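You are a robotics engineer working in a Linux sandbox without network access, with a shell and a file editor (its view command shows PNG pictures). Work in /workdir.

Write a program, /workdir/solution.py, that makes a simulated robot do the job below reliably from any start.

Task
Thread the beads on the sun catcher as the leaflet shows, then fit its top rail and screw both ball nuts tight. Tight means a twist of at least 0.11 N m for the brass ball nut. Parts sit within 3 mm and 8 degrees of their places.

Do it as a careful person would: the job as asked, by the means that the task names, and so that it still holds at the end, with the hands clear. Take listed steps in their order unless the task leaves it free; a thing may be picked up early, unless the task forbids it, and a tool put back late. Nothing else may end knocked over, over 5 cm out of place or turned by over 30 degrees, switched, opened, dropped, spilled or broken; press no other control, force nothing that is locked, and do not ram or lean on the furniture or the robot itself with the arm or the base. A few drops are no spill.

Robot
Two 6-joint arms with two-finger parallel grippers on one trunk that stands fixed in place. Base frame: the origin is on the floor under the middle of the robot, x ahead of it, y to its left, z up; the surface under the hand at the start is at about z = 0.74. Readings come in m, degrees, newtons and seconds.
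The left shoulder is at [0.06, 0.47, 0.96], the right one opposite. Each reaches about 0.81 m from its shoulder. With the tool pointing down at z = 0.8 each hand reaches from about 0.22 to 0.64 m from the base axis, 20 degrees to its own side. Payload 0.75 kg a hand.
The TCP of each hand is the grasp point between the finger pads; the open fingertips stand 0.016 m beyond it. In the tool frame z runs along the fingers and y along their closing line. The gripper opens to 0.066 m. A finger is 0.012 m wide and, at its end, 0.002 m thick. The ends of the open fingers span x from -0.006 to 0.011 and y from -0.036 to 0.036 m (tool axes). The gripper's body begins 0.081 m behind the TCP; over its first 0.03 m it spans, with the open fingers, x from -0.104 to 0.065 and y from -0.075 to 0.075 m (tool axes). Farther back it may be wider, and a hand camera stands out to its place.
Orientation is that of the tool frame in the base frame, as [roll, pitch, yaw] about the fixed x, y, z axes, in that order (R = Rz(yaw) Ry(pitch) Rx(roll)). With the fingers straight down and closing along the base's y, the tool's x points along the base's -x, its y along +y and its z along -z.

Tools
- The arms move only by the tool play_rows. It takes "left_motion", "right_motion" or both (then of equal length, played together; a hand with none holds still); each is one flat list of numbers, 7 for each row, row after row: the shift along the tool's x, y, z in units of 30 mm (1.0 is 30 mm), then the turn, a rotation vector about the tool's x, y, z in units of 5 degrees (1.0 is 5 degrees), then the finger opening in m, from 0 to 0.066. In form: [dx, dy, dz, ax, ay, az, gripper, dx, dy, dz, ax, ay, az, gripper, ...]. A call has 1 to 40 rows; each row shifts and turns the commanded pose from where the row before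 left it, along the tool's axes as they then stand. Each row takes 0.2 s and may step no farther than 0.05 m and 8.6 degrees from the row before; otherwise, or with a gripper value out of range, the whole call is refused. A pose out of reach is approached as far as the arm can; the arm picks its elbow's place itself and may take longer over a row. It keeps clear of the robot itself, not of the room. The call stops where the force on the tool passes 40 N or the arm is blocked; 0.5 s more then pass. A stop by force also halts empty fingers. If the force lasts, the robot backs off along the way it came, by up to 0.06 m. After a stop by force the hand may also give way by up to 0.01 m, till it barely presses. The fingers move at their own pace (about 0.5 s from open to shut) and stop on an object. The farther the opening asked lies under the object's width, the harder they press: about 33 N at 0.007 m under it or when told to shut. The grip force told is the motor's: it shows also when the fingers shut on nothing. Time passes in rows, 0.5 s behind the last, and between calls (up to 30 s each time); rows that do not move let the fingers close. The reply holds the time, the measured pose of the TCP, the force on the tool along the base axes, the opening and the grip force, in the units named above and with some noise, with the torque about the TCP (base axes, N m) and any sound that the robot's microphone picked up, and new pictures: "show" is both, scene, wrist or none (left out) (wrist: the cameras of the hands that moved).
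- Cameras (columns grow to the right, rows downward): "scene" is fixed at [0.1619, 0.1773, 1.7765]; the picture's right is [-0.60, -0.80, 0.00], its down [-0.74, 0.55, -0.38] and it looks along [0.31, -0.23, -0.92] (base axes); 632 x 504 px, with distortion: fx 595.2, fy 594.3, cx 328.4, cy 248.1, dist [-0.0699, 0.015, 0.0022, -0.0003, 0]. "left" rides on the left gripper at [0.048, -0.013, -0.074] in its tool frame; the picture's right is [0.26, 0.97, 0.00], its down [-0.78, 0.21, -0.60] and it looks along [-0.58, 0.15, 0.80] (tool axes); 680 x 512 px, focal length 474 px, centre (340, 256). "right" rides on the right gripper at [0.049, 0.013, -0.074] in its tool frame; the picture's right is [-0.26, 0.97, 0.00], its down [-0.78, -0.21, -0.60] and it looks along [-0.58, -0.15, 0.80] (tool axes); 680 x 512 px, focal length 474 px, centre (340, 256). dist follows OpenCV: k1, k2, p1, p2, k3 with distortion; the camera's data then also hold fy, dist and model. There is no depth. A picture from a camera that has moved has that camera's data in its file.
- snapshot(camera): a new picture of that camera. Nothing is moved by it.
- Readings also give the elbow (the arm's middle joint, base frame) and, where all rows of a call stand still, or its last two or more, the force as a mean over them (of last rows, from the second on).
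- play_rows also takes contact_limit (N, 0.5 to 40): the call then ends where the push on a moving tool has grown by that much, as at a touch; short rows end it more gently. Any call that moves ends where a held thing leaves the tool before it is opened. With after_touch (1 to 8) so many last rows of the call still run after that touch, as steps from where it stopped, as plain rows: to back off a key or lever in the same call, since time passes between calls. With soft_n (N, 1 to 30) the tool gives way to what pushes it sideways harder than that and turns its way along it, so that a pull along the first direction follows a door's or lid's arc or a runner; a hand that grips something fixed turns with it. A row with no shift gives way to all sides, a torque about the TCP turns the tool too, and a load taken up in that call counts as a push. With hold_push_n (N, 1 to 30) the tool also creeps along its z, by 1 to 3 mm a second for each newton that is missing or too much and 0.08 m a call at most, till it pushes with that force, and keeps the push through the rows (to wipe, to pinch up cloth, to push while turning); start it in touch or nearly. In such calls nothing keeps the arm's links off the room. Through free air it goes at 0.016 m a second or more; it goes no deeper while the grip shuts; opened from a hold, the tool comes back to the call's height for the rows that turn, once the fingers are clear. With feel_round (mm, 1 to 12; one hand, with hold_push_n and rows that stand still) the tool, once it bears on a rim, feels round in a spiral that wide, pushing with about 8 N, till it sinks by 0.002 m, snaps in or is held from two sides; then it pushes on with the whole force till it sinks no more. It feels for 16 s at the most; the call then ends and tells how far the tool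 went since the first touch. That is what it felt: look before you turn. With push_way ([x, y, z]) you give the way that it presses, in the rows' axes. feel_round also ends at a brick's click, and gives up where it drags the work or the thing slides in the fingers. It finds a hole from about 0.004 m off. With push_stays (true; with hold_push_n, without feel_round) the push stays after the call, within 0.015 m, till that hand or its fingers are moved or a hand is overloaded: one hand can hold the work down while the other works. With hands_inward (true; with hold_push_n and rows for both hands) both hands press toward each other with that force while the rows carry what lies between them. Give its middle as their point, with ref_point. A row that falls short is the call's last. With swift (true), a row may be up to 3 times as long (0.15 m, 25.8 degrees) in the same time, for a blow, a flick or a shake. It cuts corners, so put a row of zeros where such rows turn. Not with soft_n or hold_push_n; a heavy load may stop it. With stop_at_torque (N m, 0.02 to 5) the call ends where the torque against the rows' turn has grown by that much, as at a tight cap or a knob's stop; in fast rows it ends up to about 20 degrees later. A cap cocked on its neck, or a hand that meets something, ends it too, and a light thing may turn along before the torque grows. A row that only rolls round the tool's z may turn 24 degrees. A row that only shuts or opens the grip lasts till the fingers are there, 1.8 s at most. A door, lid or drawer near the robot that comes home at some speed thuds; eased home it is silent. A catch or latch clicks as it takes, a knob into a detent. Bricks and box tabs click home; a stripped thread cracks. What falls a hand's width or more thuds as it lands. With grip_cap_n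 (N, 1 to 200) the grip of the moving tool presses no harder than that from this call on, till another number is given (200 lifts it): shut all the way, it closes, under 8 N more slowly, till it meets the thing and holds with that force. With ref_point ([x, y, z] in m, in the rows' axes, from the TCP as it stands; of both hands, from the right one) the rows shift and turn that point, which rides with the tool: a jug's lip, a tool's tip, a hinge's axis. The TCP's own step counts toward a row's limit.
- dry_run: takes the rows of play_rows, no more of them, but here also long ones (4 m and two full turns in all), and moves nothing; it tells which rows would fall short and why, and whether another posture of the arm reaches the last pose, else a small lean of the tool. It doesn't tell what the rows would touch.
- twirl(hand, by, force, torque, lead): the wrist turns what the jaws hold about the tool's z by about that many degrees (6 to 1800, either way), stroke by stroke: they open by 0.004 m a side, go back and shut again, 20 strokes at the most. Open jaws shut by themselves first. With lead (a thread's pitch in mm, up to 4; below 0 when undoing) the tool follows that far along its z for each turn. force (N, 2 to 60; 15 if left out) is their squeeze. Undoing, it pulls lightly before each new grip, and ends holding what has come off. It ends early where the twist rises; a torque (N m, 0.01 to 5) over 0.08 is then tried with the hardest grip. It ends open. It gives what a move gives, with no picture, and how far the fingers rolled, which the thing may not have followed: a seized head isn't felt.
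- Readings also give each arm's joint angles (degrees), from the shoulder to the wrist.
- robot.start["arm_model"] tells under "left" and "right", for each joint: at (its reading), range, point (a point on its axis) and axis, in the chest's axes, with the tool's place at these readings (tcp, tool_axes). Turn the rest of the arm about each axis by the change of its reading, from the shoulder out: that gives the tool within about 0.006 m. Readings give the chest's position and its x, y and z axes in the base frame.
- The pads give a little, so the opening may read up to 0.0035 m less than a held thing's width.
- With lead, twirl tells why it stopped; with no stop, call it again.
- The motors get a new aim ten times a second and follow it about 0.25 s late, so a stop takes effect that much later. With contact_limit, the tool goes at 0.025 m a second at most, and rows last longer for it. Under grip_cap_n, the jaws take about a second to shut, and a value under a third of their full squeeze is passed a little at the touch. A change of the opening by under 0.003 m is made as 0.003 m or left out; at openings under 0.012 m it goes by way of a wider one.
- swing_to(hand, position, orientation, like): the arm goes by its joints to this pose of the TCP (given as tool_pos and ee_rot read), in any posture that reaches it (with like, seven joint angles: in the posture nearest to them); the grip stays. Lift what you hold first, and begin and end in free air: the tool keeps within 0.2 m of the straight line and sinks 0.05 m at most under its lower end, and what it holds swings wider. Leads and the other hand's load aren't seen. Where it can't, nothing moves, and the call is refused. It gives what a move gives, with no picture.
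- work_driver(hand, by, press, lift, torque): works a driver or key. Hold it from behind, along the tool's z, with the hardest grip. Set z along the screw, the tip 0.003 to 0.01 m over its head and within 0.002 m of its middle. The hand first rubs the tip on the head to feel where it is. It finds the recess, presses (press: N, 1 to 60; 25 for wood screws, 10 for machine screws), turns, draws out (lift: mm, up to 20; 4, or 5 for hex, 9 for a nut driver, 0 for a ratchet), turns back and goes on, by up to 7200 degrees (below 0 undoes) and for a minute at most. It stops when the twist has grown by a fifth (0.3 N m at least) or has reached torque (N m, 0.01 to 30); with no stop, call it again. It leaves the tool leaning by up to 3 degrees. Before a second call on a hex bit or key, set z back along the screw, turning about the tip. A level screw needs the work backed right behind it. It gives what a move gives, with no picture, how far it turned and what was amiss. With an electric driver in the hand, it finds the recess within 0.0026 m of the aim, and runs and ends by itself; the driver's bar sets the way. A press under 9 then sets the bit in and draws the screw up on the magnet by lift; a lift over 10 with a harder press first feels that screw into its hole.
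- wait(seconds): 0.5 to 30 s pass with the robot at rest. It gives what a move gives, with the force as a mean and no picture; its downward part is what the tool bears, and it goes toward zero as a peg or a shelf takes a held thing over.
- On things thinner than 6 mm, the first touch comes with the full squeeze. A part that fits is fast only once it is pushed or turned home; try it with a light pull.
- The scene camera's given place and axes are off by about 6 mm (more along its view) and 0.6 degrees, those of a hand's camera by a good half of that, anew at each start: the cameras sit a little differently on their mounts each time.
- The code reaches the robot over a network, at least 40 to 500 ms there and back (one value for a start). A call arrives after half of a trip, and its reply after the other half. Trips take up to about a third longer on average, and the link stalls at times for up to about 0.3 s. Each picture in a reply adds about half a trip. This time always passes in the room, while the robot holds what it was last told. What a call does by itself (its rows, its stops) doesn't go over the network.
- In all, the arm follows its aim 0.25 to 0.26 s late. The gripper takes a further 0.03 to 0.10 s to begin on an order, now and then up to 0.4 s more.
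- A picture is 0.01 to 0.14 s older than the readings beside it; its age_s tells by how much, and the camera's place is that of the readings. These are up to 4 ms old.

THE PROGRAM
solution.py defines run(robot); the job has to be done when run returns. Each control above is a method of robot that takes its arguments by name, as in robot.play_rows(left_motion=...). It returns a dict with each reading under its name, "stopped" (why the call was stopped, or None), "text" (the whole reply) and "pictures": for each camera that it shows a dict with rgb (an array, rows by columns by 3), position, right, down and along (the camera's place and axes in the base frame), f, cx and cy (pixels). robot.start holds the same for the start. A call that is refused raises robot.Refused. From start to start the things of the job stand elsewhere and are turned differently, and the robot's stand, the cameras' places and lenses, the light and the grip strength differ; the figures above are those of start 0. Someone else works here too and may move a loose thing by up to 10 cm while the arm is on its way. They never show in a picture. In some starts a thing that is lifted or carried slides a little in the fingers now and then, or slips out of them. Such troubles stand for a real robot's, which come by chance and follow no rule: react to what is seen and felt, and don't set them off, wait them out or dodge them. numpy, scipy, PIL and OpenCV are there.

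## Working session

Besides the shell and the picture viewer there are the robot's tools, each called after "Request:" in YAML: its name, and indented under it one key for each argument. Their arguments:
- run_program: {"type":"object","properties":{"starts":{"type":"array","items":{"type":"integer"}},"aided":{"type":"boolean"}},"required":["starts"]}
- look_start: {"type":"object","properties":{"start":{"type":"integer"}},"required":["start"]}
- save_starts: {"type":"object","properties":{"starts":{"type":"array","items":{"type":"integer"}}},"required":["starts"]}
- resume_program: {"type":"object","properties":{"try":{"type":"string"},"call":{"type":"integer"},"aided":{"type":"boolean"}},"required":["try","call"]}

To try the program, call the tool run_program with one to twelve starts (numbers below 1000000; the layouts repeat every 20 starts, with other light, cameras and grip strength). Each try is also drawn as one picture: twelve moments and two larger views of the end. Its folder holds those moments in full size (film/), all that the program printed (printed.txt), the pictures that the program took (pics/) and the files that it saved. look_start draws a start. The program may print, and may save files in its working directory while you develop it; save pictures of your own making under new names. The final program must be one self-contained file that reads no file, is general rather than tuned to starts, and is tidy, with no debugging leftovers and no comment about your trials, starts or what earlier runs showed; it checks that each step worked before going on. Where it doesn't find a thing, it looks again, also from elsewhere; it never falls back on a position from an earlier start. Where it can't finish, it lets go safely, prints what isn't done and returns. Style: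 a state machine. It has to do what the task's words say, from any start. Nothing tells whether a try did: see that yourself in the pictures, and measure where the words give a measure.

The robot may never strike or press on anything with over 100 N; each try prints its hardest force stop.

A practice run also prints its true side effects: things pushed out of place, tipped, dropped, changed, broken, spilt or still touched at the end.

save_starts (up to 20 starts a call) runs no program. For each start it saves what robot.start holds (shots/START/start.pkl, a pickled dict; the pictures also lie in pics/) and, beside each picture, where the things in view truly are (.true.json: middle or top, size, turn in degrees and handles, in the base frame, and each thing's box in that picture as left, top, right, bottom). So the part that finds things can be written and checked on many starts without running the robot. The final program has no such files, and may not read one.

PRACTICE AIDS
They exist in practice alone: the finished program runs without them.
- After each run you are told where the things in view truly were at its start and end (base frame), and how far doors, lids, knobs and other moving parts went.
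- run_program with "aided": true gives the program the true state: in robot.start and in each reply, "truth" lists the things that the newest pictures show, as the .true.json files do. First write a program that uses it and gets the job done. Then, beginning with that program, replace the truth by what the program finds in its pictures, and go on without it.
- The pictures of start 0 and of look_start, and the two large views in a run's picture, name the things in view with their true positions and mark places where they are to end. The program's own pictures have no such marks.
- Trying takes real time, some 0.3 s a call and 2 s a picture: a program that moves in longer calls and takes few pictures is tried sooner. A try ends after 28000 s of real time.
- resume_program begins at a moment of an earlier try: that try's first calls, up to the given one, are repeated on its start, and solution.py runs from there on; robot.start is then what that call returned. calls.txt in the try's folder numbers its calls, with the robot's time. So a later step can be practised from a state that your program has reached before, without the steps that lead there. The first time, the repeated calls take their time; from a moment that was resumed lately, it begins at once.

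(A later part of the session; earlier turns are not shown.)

```bash
cd /workdir && cat src/a_geometry.py src/d_arm.py
```

```text
"""Assembles the bead sun catcher: beads, top rail and both ball nuts.

Both arms first calibrate themselves on the sun catcher's frame. From then on
every part is located by fitting its outline to the hand cameras' pictures, on
the table and again in the fingers. A state machine (class Job) does the steps
of the leaflet in order and checks each one before it goes on.

Lengths are in metres unless marked MM, angles in degrees.
"""
from collections import namedtuple
from contextlib import contextmanager
from functools import lru_cache

import cv2
import numpy as np
from scipy.spatial import ConvexHull
from scipy.spatial.distance import cdist
from scipy.spatial.transform import Rotation

MM = 1e-3
UP = np.array([0.0, 0.0, 1.0])
TABLE = 0.74
FELT = TABLE + 5 * MM
SAFE = 0.945  # A tool at this height clears the frame, also with a part in its fingers.

# The leaflet's layers from the bottom up, as colours on the three rods.
PATTERN = (("blue", "green", "blue"),
           ("green", "yellow", "green"),
           ("yellow", "orange", "yellow"),
           ("red", "blue", "red"),
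           ("purple", "red", "purple"))


class Trouble(Exception):
    """A step did not work as expected."""


# ---------------------------------------------------------------- geometry

def turn_y(angle):
    c, s = np.cos(np.radians(angle)), np.sin(np.radians(angle))
    return np.array([[c, 0, s], [0, 1, 0], [-s, 0, c]])


def turn_z(angle):
    c, s = np.cos(np.radians(angle)), np.sin(np.radians(angle))
    return np.array([[c, -s, 0], [s, c, 0], [0, 0, 1]])


def turn(vector):
    return cv2.Rodrigues(np.radians(np.asarray(vector, float)))[0]


def turn_of(matrix):
    return Rotation.from_matrix(matrix).as_rotvec(degrees=True)


def unit(vector):
    return vector / max(np.linalg.norm(vector), 1e-12)


def length(vector):
    return np.linalg.norm(vector, axis=-1)


def angle_between(a, b):
    return np.degrees(np.arccos(np.clip(unit(a) @ unit(b), -1, 1)))


def heading(vector):
    return np.degrees(np.arctan2(vector[1], vector[0]))


def wrap(angle, period=360):
    return (angle + period / 2) % period - period / 2


def swing(a, b):
    """The least turn that takes direction a to direction b."""
    axis = np.cross(a, b)
    if length(axis) < 1e-9:
        axis = np.cross(a, [0.6, 0.8, 0.0])
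    return turn(unit(axis) * angle_between(a, b))


def pointing(azimuth, tilt=0.0):
    """Tool axes with the fingers down, then raised by tilt toward azimuth."""
    return turn_z(azimuth) @ turn_y(-tilt) @ np.diag([-1.0, 1.0, -1.0])


class Pose(namedtuple("Pose", "p R")):
    """A place p and axes R (as columns)."""

    def out(self, points):
        return np.asarray(points) @ self.R.T + self.p

    def into(self, points):
        return (np.asarray(points) - self.p) @ self.R

    def __matmul__(self, other):
        return Pose(self.out(other.p), self.R @ other.R)

    def inverse(self):
        return Pose(-self.p @ self.R, self.R.T)

    def shifted(self, by):
        return Pose(self.p + by, self.R)

    def backed(self, distance):
        return self.shifted(-self.R[:, 2] * distance)

    def nudged(self, step):
        """Turned by step[:3] about its own origin and shifted by step[3:] mm."""
        return Pose(self.p + step[3:] * MM, turn(step[:3]) @ self.R)

    def step_to(self, other):
        return np.r_[turn_of(other.R @ self.R.T), (other.p - self.p) / MM]

    def is_near(self, other, distance, angle):
        step = self.step_to(other)
        return length(step[:3]) < angle and length(step[3:]) * MM < distance

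    @property
    def axis(self):
        return self.R[:, 2]


def upright(point, yaw=0.0):
    return Pose(np.array(point, float), turn_z(yaw))


def spread(turns, shifts, axes=np.eye(3)):
    """Covariance of a pose step from deviations (degrees, mm) along axes."""
    basis = np.kron(np.eye(2), axes)
    return basis @ np.diag(np.r_[np.broadcast_to(turns, 3), np.broadcast_to(shifts, 3)] ** 2.0) @ basis.T


class Linkage:
    """Closed-form kinematics of one arm."""

    UPPER = np.array([0.0595, 0.0, 0.3])
    FORE = 0.3
    HAND = 0.1998

    def __init__(self, model, chest):
        self.shoulder = np.array(model["point"][1]) + chest
        self.sense = np.sign(model["axis"][0][2])

    def forward(self, q):
        R = turn_z(self.sense * q[0]) @ turn_y(q[1])
        p = self.shoulder + R @ self.UPPER
        R = R @ turn_y(q[2])
        p = p + R[:, 2] * self.FORE
        R = R @ turn_z(self.sense * q[3]) @ turn_y(q[4]) @ turn_z(self.sense * q[5])
        return Pose(p + R[:, 2] * self.HAND, R)

    def inverse(self, pose):
        """Joint angles for a pose; beyond reach, those of the stretched arm."""
        wrist = pose.p - pose.axis * self.HAND - self.shoulder
        upper = length(self.UPPER)
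        crank = np.arctan2(self.UPPER[0], self.UPPER[2])
        cosine = (wrist @ wrist - upper ** 2 - self.FORE ** 2) / (2 * upper * self.FORE)
        bend = np.arccos(np.clip(cosine, -1, 1))
        lean = (np.arctan2(np.hypot(wrist[0], wrist[1]), wrist[2]) - crank
                - np.arctan2(self.FORE * np.sin(bend), upper + self.FORE * np.cos(bend)))
        waist, lean, elbow = heading(wrist), np.degrees(lean), np.degrees(bend + crank)
        M = (turn_z(waist) @ turn_y(lean + elbow)).T @ pose.R
        return np.array([self.sense * waist, lean, elbow, self.sense * heading(M[:, 2]),
                         angle_between(M[:, 2], UP), self.sense * heading([-M[2, 0], M[2, 1]])])


# -------------------------------------------------------------------- arms

class Link:
    """The robot and its newest reply."""

    def __init__(self, robot):
        self.robot, self.reply = robot, robot.start

    def call(self, control, **arguments):
        try:
            self.reply = getattr(self.robot, control)(**arguments)
        except self.robot.Refused as refusal:
            raise Trouble(f"{control} was refused: {refusal}") from refusal
        return self.reply


class Arm:
    """One arm, moved and read in true coordinates.

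    errors holds what separates the readings from the truth: six joint offsets,
    the shoulder's shift, and the camera's turn and shift on its mount.
    sag is how far the joints rest from the command; a stop takes that into the command.
    snags holds the tool poses at which something has just failed.
    """

    ERROR_SPREAD = np.array([1.0, 0.4, 0.4, 2.5, 2.5, 2.0, 6, 6, 3, 0.5, 0.5, 0.5, 4, 4, 4])
    LOW = np.array([-110, -35, 33, -120, 14, -171])
    HIGH = np.array([110, 68, 150, 120, 121, 171])
    SAG = np.array([0, 0.6, 0.3, 0, 0.1, 0])
    WIDE = 0.066
    REACH = 0.585
    TOUCH = 4.5  # Going down through free air, the force that is read stays under this.

    def __init__(self, link, side):
        self.link, self.side = link, side
        start = link.reply
        self.linkage = Linkage(start["arm_model"][side], np.array(start["chest position"]))
        self.errors = np.zeros(15)
        self.command, self.grip = self.reading, self.WIDE
        self.sag, self.offsets, self.snags = 0.0, [], []
        place = self.linkage.shoulder * [1, 0.88, 1] + [0.27, 0, 0.05]
        self.home = Pose(place, pointing(self.bearing(place)))
        picture = start["pictures"][side]
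        axes = Rotation.from_matrix(np.c_[picture["right"], picture["down"], picture["along"]]).as_matrix()
        self.given_mount = self.reading.inverse() @ Pose(np.array(picture["position"]), axes)

    def read(self, name):
        return self.link.reply[f"{self.side}_{name}"]

    @property
    def reading(self):
        return Pose(np.array(self.read("tool_pos")), Rotation.from_euler("xyz", self.read("ee_rot"), True).as_matrix())

    @property
    def joints(self):
        return self.linkage.inverse(self.reading)

    @property
    def opening(self):
        return self.read("opening")

    @property
    def load(self):
        """The upward force on the tool."""
        return self.read("contact_force")[2]

    @property
    def torque(self):
        """The torque against a clockwise roll of the tool while it points down."""
        return self.read("moment")[2]

    @property
    def tool(self):
        return self.tool_at(self.joints)

    @property
    def aim(self):
        """Where the tool should come to rest, unloaded, under the present command."""
        return self.tool_at(self.linkage.inverse(self.command) + self.sag)

    def tool_at(self, joints):
        return self.linkage.forward(joints + self.errors[:6]).shifted(self.errors[6:9] * MM)

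    def joints_for(self, pose):
        return self.linkage.inverse(pose.shifted(-self.errors[6:9] * MM)) - self.errors[:6]

    def mount(self):
        return self.given_mount.nudged(self.errors[9:])

    def ease(self, pose):
        """How many degrees the nearest joint keeps from its limit; below 0 out of reach."""
        q = self.joints_for(pose)
        return min(np.min(q - self.LOW), np.min(self.HIGH - q))

    def bearing(self, point):
        return heading(point - self.linkage.shoulder)

    def reachable(self, pose):
        """A pose, drawn in a little where the arm wouldn't reach it."""
        wrist = pose.backed(Linkage.HAND).p - self.linkage.shoulder - self.errors[6:9] * MM
        excess = length(wrist[:2]) - np.sqrt(self.REACH ** 2 - wrist[2] ** 2)
        return pose.shifted(-unit(wrist * [1, 1, 0]) * np.clip(excess, 0, 0.05))

    def above(self, pose):
        return self.reachable(pose.shifted(UP * max(SAFE - pose.p[2], 0)))

    def behind(self, pose):
        """The pose from which to look at what the fingers would hold at a pose."""
        return self.reachable(pose.backed(0.055))

    def aimed_at(self, point, azimuth, tilt, distance):
        """The tool pose from which the camera has a point in the clear part of its picture."""
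        axes, mount = pointing(azimuth, tilt), self.mount()
        return Pose(point - axes @ (mount.p + unit(np.array([-0.46, 0, 0.89])) * distance), axes)

    def way(self, a, b, step):
        """Joint angles along the straight way from pose a to pose b."""
        qa, qb = self.joints_for(a), self.joints_for(b)
        twist = turn_of(b.R @ a.R.T)
        by_joints = length(twist) > 25
        angle = max(length(twist), by_joints * np.max(abs(qb - qa)[3:]))
        count = int(np.ceil(max(length(b.p - a.p) / step, angle / min(7.0, 700 * step), 1e-6)))
        way = []
        for share in np.arange(1, count + 1) / count:
            between = qa + (qb - qa) * share
            axes = self.tool_at(between).R if by_joints else turn(twist * share) @ a.R
            q = self.joints_for(Pose(a.p + (b.p - a.p) * share, axes))
            way.append(q if q[2] > min(qa[2], qb[2], 26) - 1 else between)
        return way

    def rows_to(self, command):
        """Rows from the commanded pose to a new one."""
        twist = turn_of(self.command.R.T @ command.R)
        shift = command.p - self.command.p
        count = int(max(length(shift) / 0.049, length(twist) / 8.5)) + 1
        rows = [[*(shift / count @ self.command.R @ turn(twist * k / count) / 0.03), *(twist / count / 5), self.grip]
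                for k in range(count)]
        self.command = command
        return rows

    def still(self, count):
        return [[0.0] * 6 + [self.grip]] * count

    def play(self, rows, **options):
        """Plays rows; returns why they stopped short, or None."""
        for first in range(0, len(rows), 40):
            motion = [float(value) for row in rows[first:first + 40] for value in row]
            reply = self.link.call("play_rows", **{f"{self.side}_motion": motion}, **options)
            short = any("out of reach" in name for name in reply)
            if reply["stopped"] or short:
                self.command, self.sag = self.reading, 0.0
                return reply["stopped"] or "out of reach"
        return None

    def move(self, *poses, step=0.035, rest=1, grip=None, **options):
        """Goes straight from pose to pose, to within some millimetres; returns why it stopped short, or None."""
        self.grip, self.offsets = self.grip if grip is None else grip, []
        here, rows = self.aim, []
        for pose in poses:
            for q in self.way(here, pose, step):
                rows += self.rows_to(self.linkage.forward(q - self.sag))
            here = pose
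            rows += self.still(rest if pose is poses[-1] else 1)
        return self.play(rows, **options)

    def go(self, *poses, **options):
        """A move that has to run to its end."""
        stopped = self.move(*poses, **options)
        if stopped:
            raise Trouble(f"the {self.side} arm stopped: {stopped}")

    def shift(self, *ways, step=0.02, rest=0, **options):
        """Shifts the commanded pose without turning it; returns why it stopped short, or None."""
        rows = []
        for way in ways:
            count = int(length(way) / step) + 1
            for _ in range(count):
                rows += self.rows_to(self.command.shifted(way / count))
            rows += self.still(rest if way is ways[-1] else 1)
        return self.play(rows, **options)

    def hover(self, point, tolerance):
        """Brings the TCP over a point, and no more than 3 mm under or 1.3 mm over its height; returns whether it met something.

        The joints stick and slip, so small corrections are no use. The arm comes down again
        and again by the same way, each time aimed off by the mean of its offsets so far.
        """
        axes = turn_z(self.bearing(point))
        for attempt in range(18):
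            leeway = tolerance * (1 + attempt / 18)
            miss = (self.tool.p - point) @ axes
            if self.offsets and length(miss[:2]) < leeway and miss[2] > -3 * MM:
                if miss[2] < 1.3 * MM:
                    break
                turning, ways = False, [-UP * miss[2]]
            else:
                turning = not self.offsets or bool(abs(miss[1]) > 0.7 * leeway)
                if self.offsets:
                    offset = np.mean([offset for offset, _ in self.offsets[-4:]], axis=0)
                    offset[1] = np.mean([offset[1] for offset, turned in self.offsets if turned][-4:])
                else:
                    offset = (self.tool.p - self.command.p) @ axes - [0, 0, 4 * MM]
                run_up = axes @ [0, 12 * MM * turning, 20 * MM]
                way = ((point + UP * 0.7 * MM - self.command.p) @ axes - offset) * [1, turning, 1]
                ways = [axes @ way + run_up, -run_up]
            stopped = self.shift(*ways, step=0.012)
            if stopped:
                raise Trouble(f"the {self.side} arm stopped: {stopped}")
            if self.load > self.TOUCH:
                note("hover touch", attempt, (self.tool.p - point) @ axes / MM, self.load)  # DEV
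                return True
            self.offsets.append(((self.tool.p - self.command.p) @ axes, turning))
        note("hover", attempt, miss / MM)  # DEV
        return False

    def sink(self, z, step=8 * MM, press=3.2):
        """Goes straight down to a height, unless the force grows by press on the way; returns whether it did."""
        limit, budget = max(self.load, 1.0) + press, self.tool.p[2] - z + 25 * MM
        while self.tool.p[2] > z + 0.8 * MM:
            way = np.clip(self.tool.p[2] - z + 0.5 * MM, 2 * MM, step)
            budget -= way
            if budget < 0 or self.shift(-UP * way, step=0.004) or self.load > limit:
                return True
        return False

    def strain_to(self, z):
        """Goes straight up or down to a height under a load, which the soft joints take up only bit by bit."""
        sense = np.sign(z - self.tool.p[2])
        for _ in range(16):
            way = (z - self.tool.p[2]) * sense
            if way < MM or self.shift(UP * sense * np.clip(way, 4 * MM, 12 * MM), step=0.004):
                break

    def twist(self, turns):
        """Turns the commanded pose about the TCP by a vector in the base's axes."""
        return self.play(self.rows_to(Pose(self.command.p, turn(turns) @ self.command.R)))

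    @property
    def rolled(self):
        """The last joint's angle, counted as a nut is tightened."""
        return self.linkage.sense * self.joints[5]

    def roll(self, angle, step=22, rest=1, **options):
        """Rolls the tool about its own axis; returns why it stopped short, or None."""
        count = int(abs(angle) / step) + 1
        self.command = Pose(self.command.p, self.command.R @ turn_z(angle))
        return self.play([[0.0] * 5 + [angle / count / 5, self.grip]] * count + self.still(rest), **options)

    def swing_to(self, pose):
        """Goes by the joints; afterwards the commanded pose is known exactly."""
        command = self.linkage.forward(self.joints_for(pose))
        angles = Rotation.from_matrix(command.R).as_euler("xyz", True)
        reply = self.link.call("swing_to", hand=self.side, position=command.p.tolist(), orientation=angles.tolist())
        self.command, self.sag = (self.reading, 0.0) if reply["stopped"] else (command, self.SAG)

    def set_grip(self, opening, rest=3, **options):
        self.grip = opening
        return self.play(self.still(rest), **options)

    def look(self):
        """The picture that came with the last move, or else a new one."""
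        if self.side not in (self.link.reply.get("pictures") or {}):
            self.play(self.still(1), show="wrist")
        return View(self, self.link.reply["pictures"][self.side])


class Calibration:
    """A Kalman filter over both arms' errors and the frame's place (x, y in mm) and yaw."""

    PER_PICTURE = spread(0.06, 0.2)

    def __init__(self, arms):
        self.arms = arms
        self.place, self.shape = np.array([450.0, -70.0, 0.0]), FRAME
        self.reset()

    def reset(self):
        self.covariance = np.diag(np.r_[Arm.ERROR_SPREAD, Arm.ERROR_SPREAD, 200, 200, 30] ** 2)

    def refine(self, finger_views, frame_views):
        """Goes through all pictures once more, now from a nearly right state."""
        errors = np.concatenate([arm.errors / arm.ERROR_SPREAD ** 2 for arm in self.arms])
        self.reset()
        for view in finger_views:
            self.see_fingers(view)
        for view in frame_views:
            self.see_frame(view, (6, 4, 2.5, 2.5))
        self.shift(-self.covariance[:, :30] @ errors)

    @property
    def frame(self):
        return upright([*self.place[:2] * MM, TABLE], self.place[2])

    def put_frame(self, pose, shift, yaw):
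        """Takes the frame to be at a new pose, known to so many mm and degrees."""
        self.place = np.r_[pose.p[:2] / MM, self.place[2] + wrap(heading(pose.R[:, 0]) - self.place[2], 180)]
        self.covariance[30:], self.covariance[:, 30:] = 0, 0
        self.loosen_frame(shift, yaw)

    def loosen_frame(self, shift, yaw):
        self.covariance[30:, 30:] += np.diag(np.square([shift, shift, yaw]))

    def shift(self, change):
        for index, arm in enumerate(self.arms):
            arm.errors = arm.errors + change[15 * index:15 * index + 15]
        self.place = self.place + change[30:]

    def absorb(self, view, shape, pose_of, accept, reaches, start=None):
        """Fits a shape whose pose follows from the state, and updates the state if accept(fit)."""
        def seen():
            return (view.arm.tool_at(view.joints) @ view.arm.mount()).inverse() @ pose_of()

        view.locate()
        prior = view.camera @ seen()
        rates = np.zeros((6, 33))
        first = 15 * self.arms.index(view.arm)
        for index in [*range(first, first + 15), 30, 31, 32]:
            change = np.eye(33)[index] * 0.01
            self.shift(change)
            rates[:, index] = prior.step_to(view.camera @ seen()) / 0.01
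            self.shift(-change)
        covariance = rates @ self.covariance @ rates.T + self.PER_PICTURE
        fit = fit_shape(view, shape, prior, covariance, reaches, start)
        if not accept(fit):
            return None
        stiffness = np.linalg.inv(covariance)
        gain = self.covariance @ rates.T
        self.shift(gain @ stiffness @ prior.step_to(fit.pose))
        self.covariance -= gain @ (stiffness - stiffness @ np.linalg.solve(stiffness + fit.info, stiffness)) @ gain.T
        view.locate()
        return fit

    def see_fingers(self, view):
        """Ties the camera's mount to the fingertips; returns whether they were found."""
        shape = finger_shape(view.opening)
        view.locate()
        view.blocked[:] = 0
        edges = cv2.GaussianBlur(view.image, (0, 0), 2.5) @ np.float32(TONES["dark"])
        outline = outline_of(view, shape, view.tool, 6)
        shifts = np.array([(x, y, z) for x in range(-12, 13, 2) for y in range(-12, 13, 2) for z in range(-12, 13, 3)])
        shifts = shifts * MM @ view.camera.R.T
        pixels = view.project(view.tool.out(outline.points) + shifts[:, None])
        contrast = view.sample(edges, pixels - 4 * outline.normals) - view.sample(edges, pixels + 4 * outline.normals)
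        start = view.tool.shifted(shifts[np.argmax(np.minimum(contrast, 50).sum(axis=1))])
        fit = self.absorb(view, shape, lambda: view.arm.tool_at(view.joints),
                          lambda fit: min(support(fit, 0), support(fit, 1)) > 0.6, (10, 6, 4, 2.5, 2.5), start)
        return fit is not None

    def see_frame(self, view, reaches=(10, 6, 4, 2.5, 2.5), least=50, start=None):
        """Updates the state from the frame's picture; returns whether it was found."""
        def accept(fit):
            return support(fit, slice(1, None), least) > 0.55 and support(fit, least=least) > 0.55

        return self.absorb(view, self.shape, lambda: self.frame, accept, reaches, start) is not None

    def find_frame(self, view, moved):
        """Searches a whole picture for the frame, which has either moved or is where the other arm saw it."""
        place, covariance = self.place, self.covariance.copy()
        plan = Plan([view], TABLE + BASE[2] * MM, 5 * MM)
        boxes = plan.boxes(plan.walnut, np.array(BASE[:2]) * MM, np.arange(-90, 90, 4), 28 * MM, 5, 0.3)
        starts = [upright([*box.p[:2], TABLE], place[2] + wrap(heading(box.R[:, 0]) - place[2], 180)) for box in boxes]
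        nearby = sorted(level_grid((-16, 17), (-16, 17), 0.0, 8).reshape(-1, 3), key=length)
        starts += [self.frame.nudged(np.r_[0, 0, yaw, shift]) for yaw in (0, -7, 7) for shift in nearby] * moved
        for start in starts:
            if moved:
                self.put_frame(start, 30, 8)
            if self.see_frame(view, (24, 16, 12, 8, 6, 4, 2.5, 2.5), 80, start):
                return True
            self.place, self.covariance = place, covariance.copy()
        return False
```

```bash
cd /workdir && cat src/h_worker.py
```

```text
# ------------------------------------------------------------------ skills

# Where each camera is aimed to see its side of the table: x, y and the tool's tilt.
SURVEY = {"left": ((0.28, 0.32, -20), (0.42, 0.32, -10), (0.56, 0.28, -5), (0.55, 0.1, -5), (0.4, 0.1, -10),
                   (0.27, 0.04, -15)),
          "right": ((0.28, -0.46, -20), (0.42, -0.46, -10), (0.56, -0.44, -5), (0.55, -0.25, -5), (0.4, -0.25, -10),
                    (0.27, -0.2, -15))}
DRIFT = 0.4 * MM  # Going down, the tool drifts away from its shoulder by about this much.


class Worker:
    """Looking, taking and putting down. The pose of the held part is told in its tool's axes."""

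    def __init__(self, robot):
        self.link = Link(robot)
        self.left, self.right = self.arms = [Arm(self.link, side) for side in ("left", "right")]
        self.calibration = Calibration(self.arms)
        self.room = Room(self.calibration)
        self.planner = Planner(self.room, self.arms)
        self.arm, self.held, self.origin = self.left, None, None

    def use(self, arm):
        """Makes an arm the working one, after parking the other."""
        if arm is not self.arm:
            self.park()
        self.arm = arm
        return arm

    def travel(self, *poses, **options):
        """Goes over the frame's top to the first pose, then on through the others."""
        detour = [self.arm.above(pose) for pose in (self.arm.tool, poses[0]) if pose.p[2] < SAFE - 5 * MM]
        self.arm.go(*detour, *poses, **options)

    def park(self):
        if length(self.arm.tool.p - self.arm.home.p) > 0.03:
            self.travel(self.arm.home, rest=0)

    def look_at(self, point, twist=0, tilt=0, distance=0.3):
        """A picture of a point, from the nearest pose to the wished one that the arm can take."""
        arm = self.arm
        wishes = [(abs(dt) / 10 + abs(dd) / 0.04 + abs(twist) * (1 - share) / 15, twist * share, tilt + dt, distance + dd)
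                  for share in (1, 0.6, 0.3, 0) for dt in range(-30, 41, 5) for dd in np.arange(0, 0.25, 0.02)]
        for _, turned, tilted, away in sorted(wishes):
            pose = arm.aimed_at(point, arm.bearing(point) + turned, tilted, away)
            if pose.p[2] > SAFE - 5 * MM and tilted < 40 and arm.ease(pose) > 3:
                self.travel(pose, rest=2, show="wrist", grip=None if self.held else arm.WIDE)
                return arm.look()
        raise Trouble(f"the {arm.side} camera can't be aimed at {point.round(2)}")

    def search_fingers(self):
        """Two pictures in which the fingertips were found, each at another opening."""
        arm, views = self.arm, []
        for opening, twist in ((0.05, 0), (0.025, 0), (0.04, 35), (0.03, -35), (0.045, -70)):
            arm.swing_to(Pose(arm.home.p, turn_z(twist) @ arm.home.R))
            arm.set_grip(opening, show="wrist")
            view = arm.look()
            views += [view] * self.calibration.see_fingers(view)
            if len(views) == 2:
                return views
        raise Trouble(f"the {arm.side} camera doesn't show the fingers")

    def search_frame(self, moved):
        for aside, twist in (((0, 0), 0), ((-0.06, 0), 25), ((0.06, 0), -25), ((0, 0.1), 0), ((0, -0.1), 0)):
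            view = self.look_at(self.room.frame.p + [*aside, 0.04], twist, 5, 0.38)
            if self.calibration.find_frame(view, moved):
                return view
        raise Trouble("the frame isn't to be seen")

    def circle_frame(self, stations):
        """Looks at the frame from some (twist, tilt, distance); returns the pictures that showed it."""
        views = (self.look_at(self.room.frame.p + UP * 0.07, *station) for station in stations)
        return [view for view in views if self.calibration.see_frame(view, (16, 10, 6, 4, 2.5, 2.5))]

    def carry_frame(self, goal, grip, lift):
        """Carries the frame by its middle rod to a new place."""
        arm, sighting = self.arm, Sighting(self.room)
        self.travel(arm.behind(grip.at(sighting.point(0, ROD_HOLD))), grip=grip.opening, rest=2, show="wrist")
        if not sighting.update(arm.look()):
            raise Trouble("the frame isn't where it was")
        arm.go(grip.at(sighting.point(0, ROD_HOLD + 40)), rest=0)
        for _ in range(3):
            arm.hover(grip.at(sighting.point(0, ROD_HOLD + 20)).p, 1.0 * MM)
            if not sighting.update(arm.look()):
                raise Trouble("the frame isn't where it was")
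            if length((arm.tool.out(grip.hold) - sighting.point(0, ROD_HOLD))[:2]) < 1.5 * MM:
                break
        arm.sink(grip.at(sighting.point(0, ROD_HOLD)).p[2])
        start, taken = sighting.pose, arm.tool
        note("rod at", taken.into(sighting.point(0, ROD_HOLD)) / MM)  # DEV
        arm.set_grip(0.0, rest=5)
        arm.strain_to(taken.p[2] + lift)
        note("lifted", (arm.tool.p - taken.p) / MM, arm.opening)  # DEV
        for pose in frame_path(start, goal):
            aim = (pose @ start.inverse() @ taken).shifted(UP * lift)
            if arm.opening < 1.5 * MM or arm.move(aim.shifted(arm.aim.p - arm.tool.p), step=0.008, rest=0):
                break
            note("carried", (arm.tool.p - aim.p) / MM, arm.opening / MM)  # DEV
        if arm.opening > 1.5 * MM:
            arm.strain_to(taken.p[2] + MM)
            arm.shift(-UP * 6 * MM, step=0.003)
        note("set down", (arm.tool.p - aim.p + UP * lift) / MM, (arm.aim.p - arm.tool.p) / MM, arm.opening / MM)  # DEV
        self.calibration.put_frame(arm.tool @ taken.inverse() @ start, 5, 6)
        self.let_go(27 * MM)
        arm.shift(UP * 0.03, step=0.012)

    @contextmanager
    def trying(self, pose):
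        """Marks a tool pose as one to avoid if the work at it fails."""
        try:
            yield
        except Trouble:
            self.arm.snags.append(pose)
            raise

    def inspect(self, part, grip):
        """Finds a loose part from behind the pose that would take it."""
        if grip:
            self.travel(self.arm.behind(grip.at(part.pose.p)), grip=max(grip.opening, 0.045), rest=2, show="wrist")
        view = self.arm.look() if grip else self.look_at(part.pose.p, distance=0.22)
        self.room.hide_frame(view)
        if not part.locate(view, self.room.floor(part.pose.p)):
            raise Trouble(f"the {part} isn't where it was")
        self.room.loose = [other for other in self.room.loose
                           if other is part or length(other.pose.p - part.pose.p) > 15 * MM]

    def reach_round(self, part, grip):
        """Brings the open fingers down around a loose part."""
        arm, floor = self.arm, self.room.floor(part.pose.p)
        if not arm.aim.is_near(arm.behind(grip.at(part.pose.p)), 0.02, 7):
            self.inspect(part, grip)
        over = UP * (part.pose.out(part.points)[:, 2].max() - part.pose.p[2] + 10 * MM)
        arm.go(grip.at(part.pose.p + over + UP * 0.02), grip=grip.opening, rest=0)
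        for _ in range(3):
            if arm.hover(grip.at(part.pose.p + over).p, 1.3 * MM):
                raise Trouble(f"something is in the way of the {part}")
            if not part.track(arm.look(), floor):
                raise Trouble(f"the {part} isn't where it was")
            miss = (arm.tool.out(grip.hold) - part.pose.p) @ turn_z(grip.azimuth)
            if abs(miss[0]) < 2 * MM and abs(miss[1]) < 1.5 * MM:
                break
        arm.sink(grip.at(part.pose.p).p[2])
        left = arm.tool.p[2] - grip.at(part.pose.p).p[2]
        note("grasp", str(part), grip[:3], "at", arm.tool.into(part.pose.p) / MM, "left", left / MM)  # DEV
        if left > 15 * MM - grip.hold[2]:
            raise Trouble(f"the fingers don't get down around the {part}")

    def take(self, part, grip):
        """Takes a loose part, and finds how it lies in the fingers."""
        arm = self.arm
        self.reach_round(part, grip)
        in_hand = arm.tool.inverse() @ part.pose
        arm.set_grip(0.0, rest=5, grip_cap_n=200)
        self.room.loose.remove(part)
        self.origin = part.pose.p, grip.axes
        self.held, part.pose = part, Pose(in_hand.p * [1, 0, 1], in_hand.R)
        if arm.shift(UP * 0.035, step=0.012, rest=1, show="wrist"):
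            raise Trouble(f"the {part} didn't come up")
        self.check_grip()
        self.see_held(arm.look(), 2.0)

    def check_grip(self):
        if self.arm.opening < self.held.width - 7 * MM:
            raise Trouble(f"the {self.held} isn't in the fingers")

    def see_held(self, view, play=1.0):
        """Finds the held part's pose in the fingers; returns whether it showed.

        It counts as having slid only if that fits clearly better.
        """
        part, before = self.held, view.tool @ self.held.pose
        turns = np.array([0.4, 1.0, 0.4] if part.kind == "rail" else [1.5, 2.0, 1.5]) * play
        fit, merit = part.fit(view, before, spread(turns, np.array([0.3, 0.15, 0.4]) * play, view.tool.R), (6, 4, 2.5, 2.5))
        guesses = [np.zeros(6)]
        if min(support(fit) + 0.1, support(fit, part.holes, 1) if fit.expected[part.holes].sum() > 8 else 1) < 0.75:
            guesses += [np.r_[roll, pitch, 0, 0, 0, 0] for roll in (0, -8, 8) for pitch in (0, -8, 8, -18, 18)][1:]
            guesses += [np.r_[0, pitch, 0, x, 0, z] for pitch in (0, -12, 12) for x in (-3, 0, 3) for z in (-3, 0, 3) if x or z]
        slid, more = part.best_fit(view, [view.tool @ part.pose.nudged(guess) for guess in guesses],
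                                   spread(2.5 * turns, (1.5, 0.25, 1.5), view.tool.R))
        note("held", str(part), round(view.opening / MM, 1), part.pose.step_to(view.tool.inverse() @ fit.pose), view.tool.into(fit.pose.p) / MM, fit.found, fit.expected, len(guesses), round(more - merit), *(["SLID", part.pose.step_to(view.tool.inverse() @ slid.pose), slid.found] if more > merit + 0.3 * fit.expected.sum() else []), pose=fit.pose, slid=slid.pose, kind=part.kind)  # DEV
        if more > merit + 0.3 * fit.expected.sum():
            ray = unit(before.p - view.camera.p)
            farther = (slid.pose.p - before.p) @ ray
            fit = slid._replace(pose=slid.pose.shifted(-ray * farther * (part.kind != "rail" and farther < 2.5 * MM)))
        if support(fit, least=40) < 0.3:
            return False
        part.pose = view.tool.inverse() @ fit.pose
        view.block(fit.pose.out(part.points), 3)
        return True

    def watch_held(self, play=1.0):
        """A picture in which the held part has been found."""
        view = self.arm.look()
        self.check_grip()
        if not self.see_held(view, play):
            raise Trouble(f"the {self.held} isn't to be seen in the fingers")
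        return view

    def sight(self, sighting, loose=0.0):
        """Finds both the held part and the frame in one picture; returns whether the frame was found."""
        return sighting.update(self.watch_held(1 + loose), loose)

    def put_down(self, spot, axes):
        """Sets the held part down at a spot with the tool at these axes."""
        arm, part, floor = self.arm, self.held, self.room.floor(spot)

        def tool_pose():
            return Pose(part.resting(spot, axes @ part.pose.R, floor).p - axes @ part.pose.p, axes)

        self.travel(tool_pose().shifted(UP * 0.04), tool_pose().shifted(UP * 0.015), rest=1, show="wrist")
        self.check_grip()
        self.see_held(arm.look())
        arm.sink(tool_pose().p[2] - 1.5 * MM, 5 * MM, 2.5)
        note("put", str(part), "left", (arm.tool.p - tool_pose().p)[2] / MM, "lean", angle_between(arm.tool.R @ part.pose.axis, UP))  # DEV
        part.pose = arm.tool @ part.pose
        self.let_go(13 * MM)
        self.room.loose.append(part)
        arm.shift(UP * 0.02 - arm.tool.axis * 0.01, -arm.tool.axis * 0.03, rest=1)

    def let_go(self, spare):
        self.arm.set_grip(min(self.arm.opening + spare, Arm.WIDE), rest=4)
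        self.held = None


class Sighting:
    """The frame's pose as one arm sees it from close by, which is truer for that arm than the calibration's."""

    def __init__(self, room):
        self.room, self.pose = room, room.frame
        self.covariance = spread((0.25, 0.25, 0.8), (2.0, 2.0, 0.7))

    def update(self, view, loose=0.0):
        """Fits what a picture shows of the frame; returns whether it is there. loose (mm) allows for a push."""
        def fit_from(play, reaches, along=0.0):
            covariance = self.covariance + spread((0.08 + 0.2 * loose, 0.08 + 0.2 * loose, 0.08 + 0.4 * play),
                                                  (0.25 + play, 0.25 + play, 0.25 + 0.3 * loose))
            start = self.pose.shifted(self.pose.R[:, 0] * along * MM)
            return fit_shape(view, self.room.calibration.shape, self.pose, covariance, reaches, start, 3.0), covariance

        brass = slice(1, None)
        fit, covariance = fit_from(loose, (14, 8, 5, 3, 2.5))
        if fit.expected.sum() < 15:
            return True
        if support(fit) < 0.5 or (fit.expected[brass].sum() > 15 and support(fit, brass) < 0.45):
            others = [fit_from(loose + 4, (30, 20, 14, 8, 5, 3, 2.5))]
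            others += [fit_from(loose + 4, (10, 6, 4, 2.5), along) for along in (3, -3, 6, -6, 10, -10)]
            other = max(others, key=lambda pair: support(pair[0]) + support(pair[0], brass))
            note("frame doubt", fit.found[:8], other[0].found[:8], other[0].expected[:8], self.pose.step_to(other[0].pose))  # DEV
            if support(other[0]) > 0.5 and (support(fit) < 0.5 or support(other[0], brass) > support(fit, brass) + 0.25):
                fit, covariance = other
        note("frame", self.room.frame.step_to(fit.pose), fit.found[:8], fit.expected[:8], pose=fit.pose, shape=[tuple(s) for s in self.room.calibration.shape])  # DEV
        if support(fit) < 0.5:
            return False
        self.pose, self.covariance = fit.pose, np.linalg.inv(np.linalg.inv(covariance) + fit.info)
        return True

    def point(self, x, z):
        return self.pose.out([x * MM, 0, z * MM])


class Insertion:
    """Brings the hole of the held bead or nut onto the rod or stud at x. Places on the frame are in mm."""

    def __init__(self, worker, x, axes):
        self.worker, self.arm, self.part, self.x, self.axes = worker, worker.arm, worker.held, x, axes
        self.top, self.height = (STUD_TOP, NUT) if self.part.kind == "nut" else (ROD_TOP, BEAD)
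        self.sighting = Sighting(worker.room)

    @property
    def mouth(self):
        """The lower end of the hole, in the tool's axes."""
        return self.part.pose.out([0, 0, -self.height / 2 * MM])

    @property
    def lean(self):
        return angle_between(self.arm.tool.R @ self.part.pose.axis, UP)

    def miss(self):
        """Where the mouth is, from the tip, in mm."""
        return (self.arm.tool.out(self.mouth) - self.sighting.point(self.x, self.top)) / MM

    def tool_over(self, gap, aside=0.0):
        """The tool pose that holds the part upright with its mouth a gap above the tip."""
        axes = swing(self.axes @ self.part.pose.axis, UP) @ self.axes
        if angle_between(axes[:, 2], self.axes[:, 2]) > (4 if self.part.kind == "nut" else 16):
            raise Trouble(f"the {self.part} has turned in the fingers")
        return Pose(self.sighting.point(self.x + aside, self.top + gap) - axes @ self.mouth, axes)

    def look_beside(self, side, go, loose=0.0):
        """Looks at the tip where the picture isn't hidden by the part or the fingers."""
        pose = self.tool_over(32)
        camera = pose @ self.arm.mount()
        ray, tip = camera.R @ [0.17 * side, -0.36, 1], self.sighting.point(self.x, self.top) - camera.p
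        go(self.arm.reachable(pose.shifted(tip - ray * tip[2] / ray[2])), rest=3, show="wrist")
        if not self.worker.sight(self.sighting, loose):
            raise Trouble("the frame isn't where it was")

    def take_up(self, gap):
        """Lowers the part's known place along the camera's line of sight, where a touch showed a gap (mm) too much."""
        ray = unit(self.part.pose.p - self.arm.mount().p)
        self.part.pose = self.part.pose.shifted(ray * gap * MM / -(self.arm.tool.R @ ray)[2])

    def feel_rail(self):
        """Sets the nut on the rail for a moment, which tells how far it stands out of the fingers."""
        arm, aside = self.arm, -22 * np.sign(self.x)
        arm.go(self.tool_over(22, aside), rest=0)
        arm.hover(self.tool_over(RAIL_TOP - self.top + 4, aside).p, 2 * MM)
        arm.sink(arm.tool.p[2] - (self.miss()[2] + self.top - RAIL_TOP + 4) * MM, 3 * MM)
        note("felt", self.miss()[2] + self.top - RAIL_TOP, arm.read("contact_force"))  # DEV
        self.take_up(np.clip(self.miss()[2] + self.top - RAIL_TOP, -3, 3))
        arm.shift(UP * 0.03, step=0.012)

    def slip_on(self, depth):
        """Lowers the part by depth (mm) over the tip, trying again where it lands on its rim."""
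        arm = self.arm
        self.look_beside(-1, self.worker.travel)
        self.look_beside(1, arm.go)
        if self.part.kind == "nut":
            self.feel_rail()
        arm.go(self.tool_over(22), rest=0)
        for attempt in range(12):
            drift = turn_z(arm.bearing(arm.tool.p))[:, 0] * DRIFT
            if arm.hover(self.sighting.point(self.x, self.top + 5) - arm.tool.R @ self.mouth - drift, 0.65 * MM):
                self.take_up(np.clip(self.miss()[2] - 0.3, 0, 3))
            elif self.worker.sight(self.sighting):
                note("over", self.miss() @ turn_z(arm.bearing(arm.tool.p)), "lean", self.lean)  # DEV
                if self.lean > 3:
                    arm.shift(UP * 0.02)
                    arm.go(self.tool_over(22), rest=0)
                    continue
                if length((self.miss() + drift / MM)[:2]) > 0.9:
                    continue
                if self.lower(depth):
                    return
            arm.shift(UP * 0.03, step=0.012)
            self.look_beside((-1) ** attempt, arm.go, 1.5)
            arm.go(self.tool_over(22), rest=0)
        raise Trouble(f"the {self.part} doesn't go on")

    def lower(self, depth):
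        """Goes down onto the tip; returns whether the tip has entered the hole."""
        arm = self.arm
        touched = arm.sink(arm.tool.p[2] - (self.miss()[2] + depth) * MM, 4 * MM)
        gap = self.miss()[2]
        note("touch", touched, self.miss() @ turn_z(arm.bearing(arm.tool.p)), arm.read("contact_force"))  # DEV
        self.worker.sight(self.sighting, 0.7)
        note("in", self.miss() @ turn_z(arm.bearing(arm.tool.p)), self.lean, arm.read("contact_force"))  # DEV
        if length(self.miss()[:2]) < 3 and self.miss()[2] < (-1.3 if self.part.kind == "nut" else -5.5):
            return True
        if touched:
            self.take_up(np.clip(gap - 0.3, 0, 2))
        return False
```

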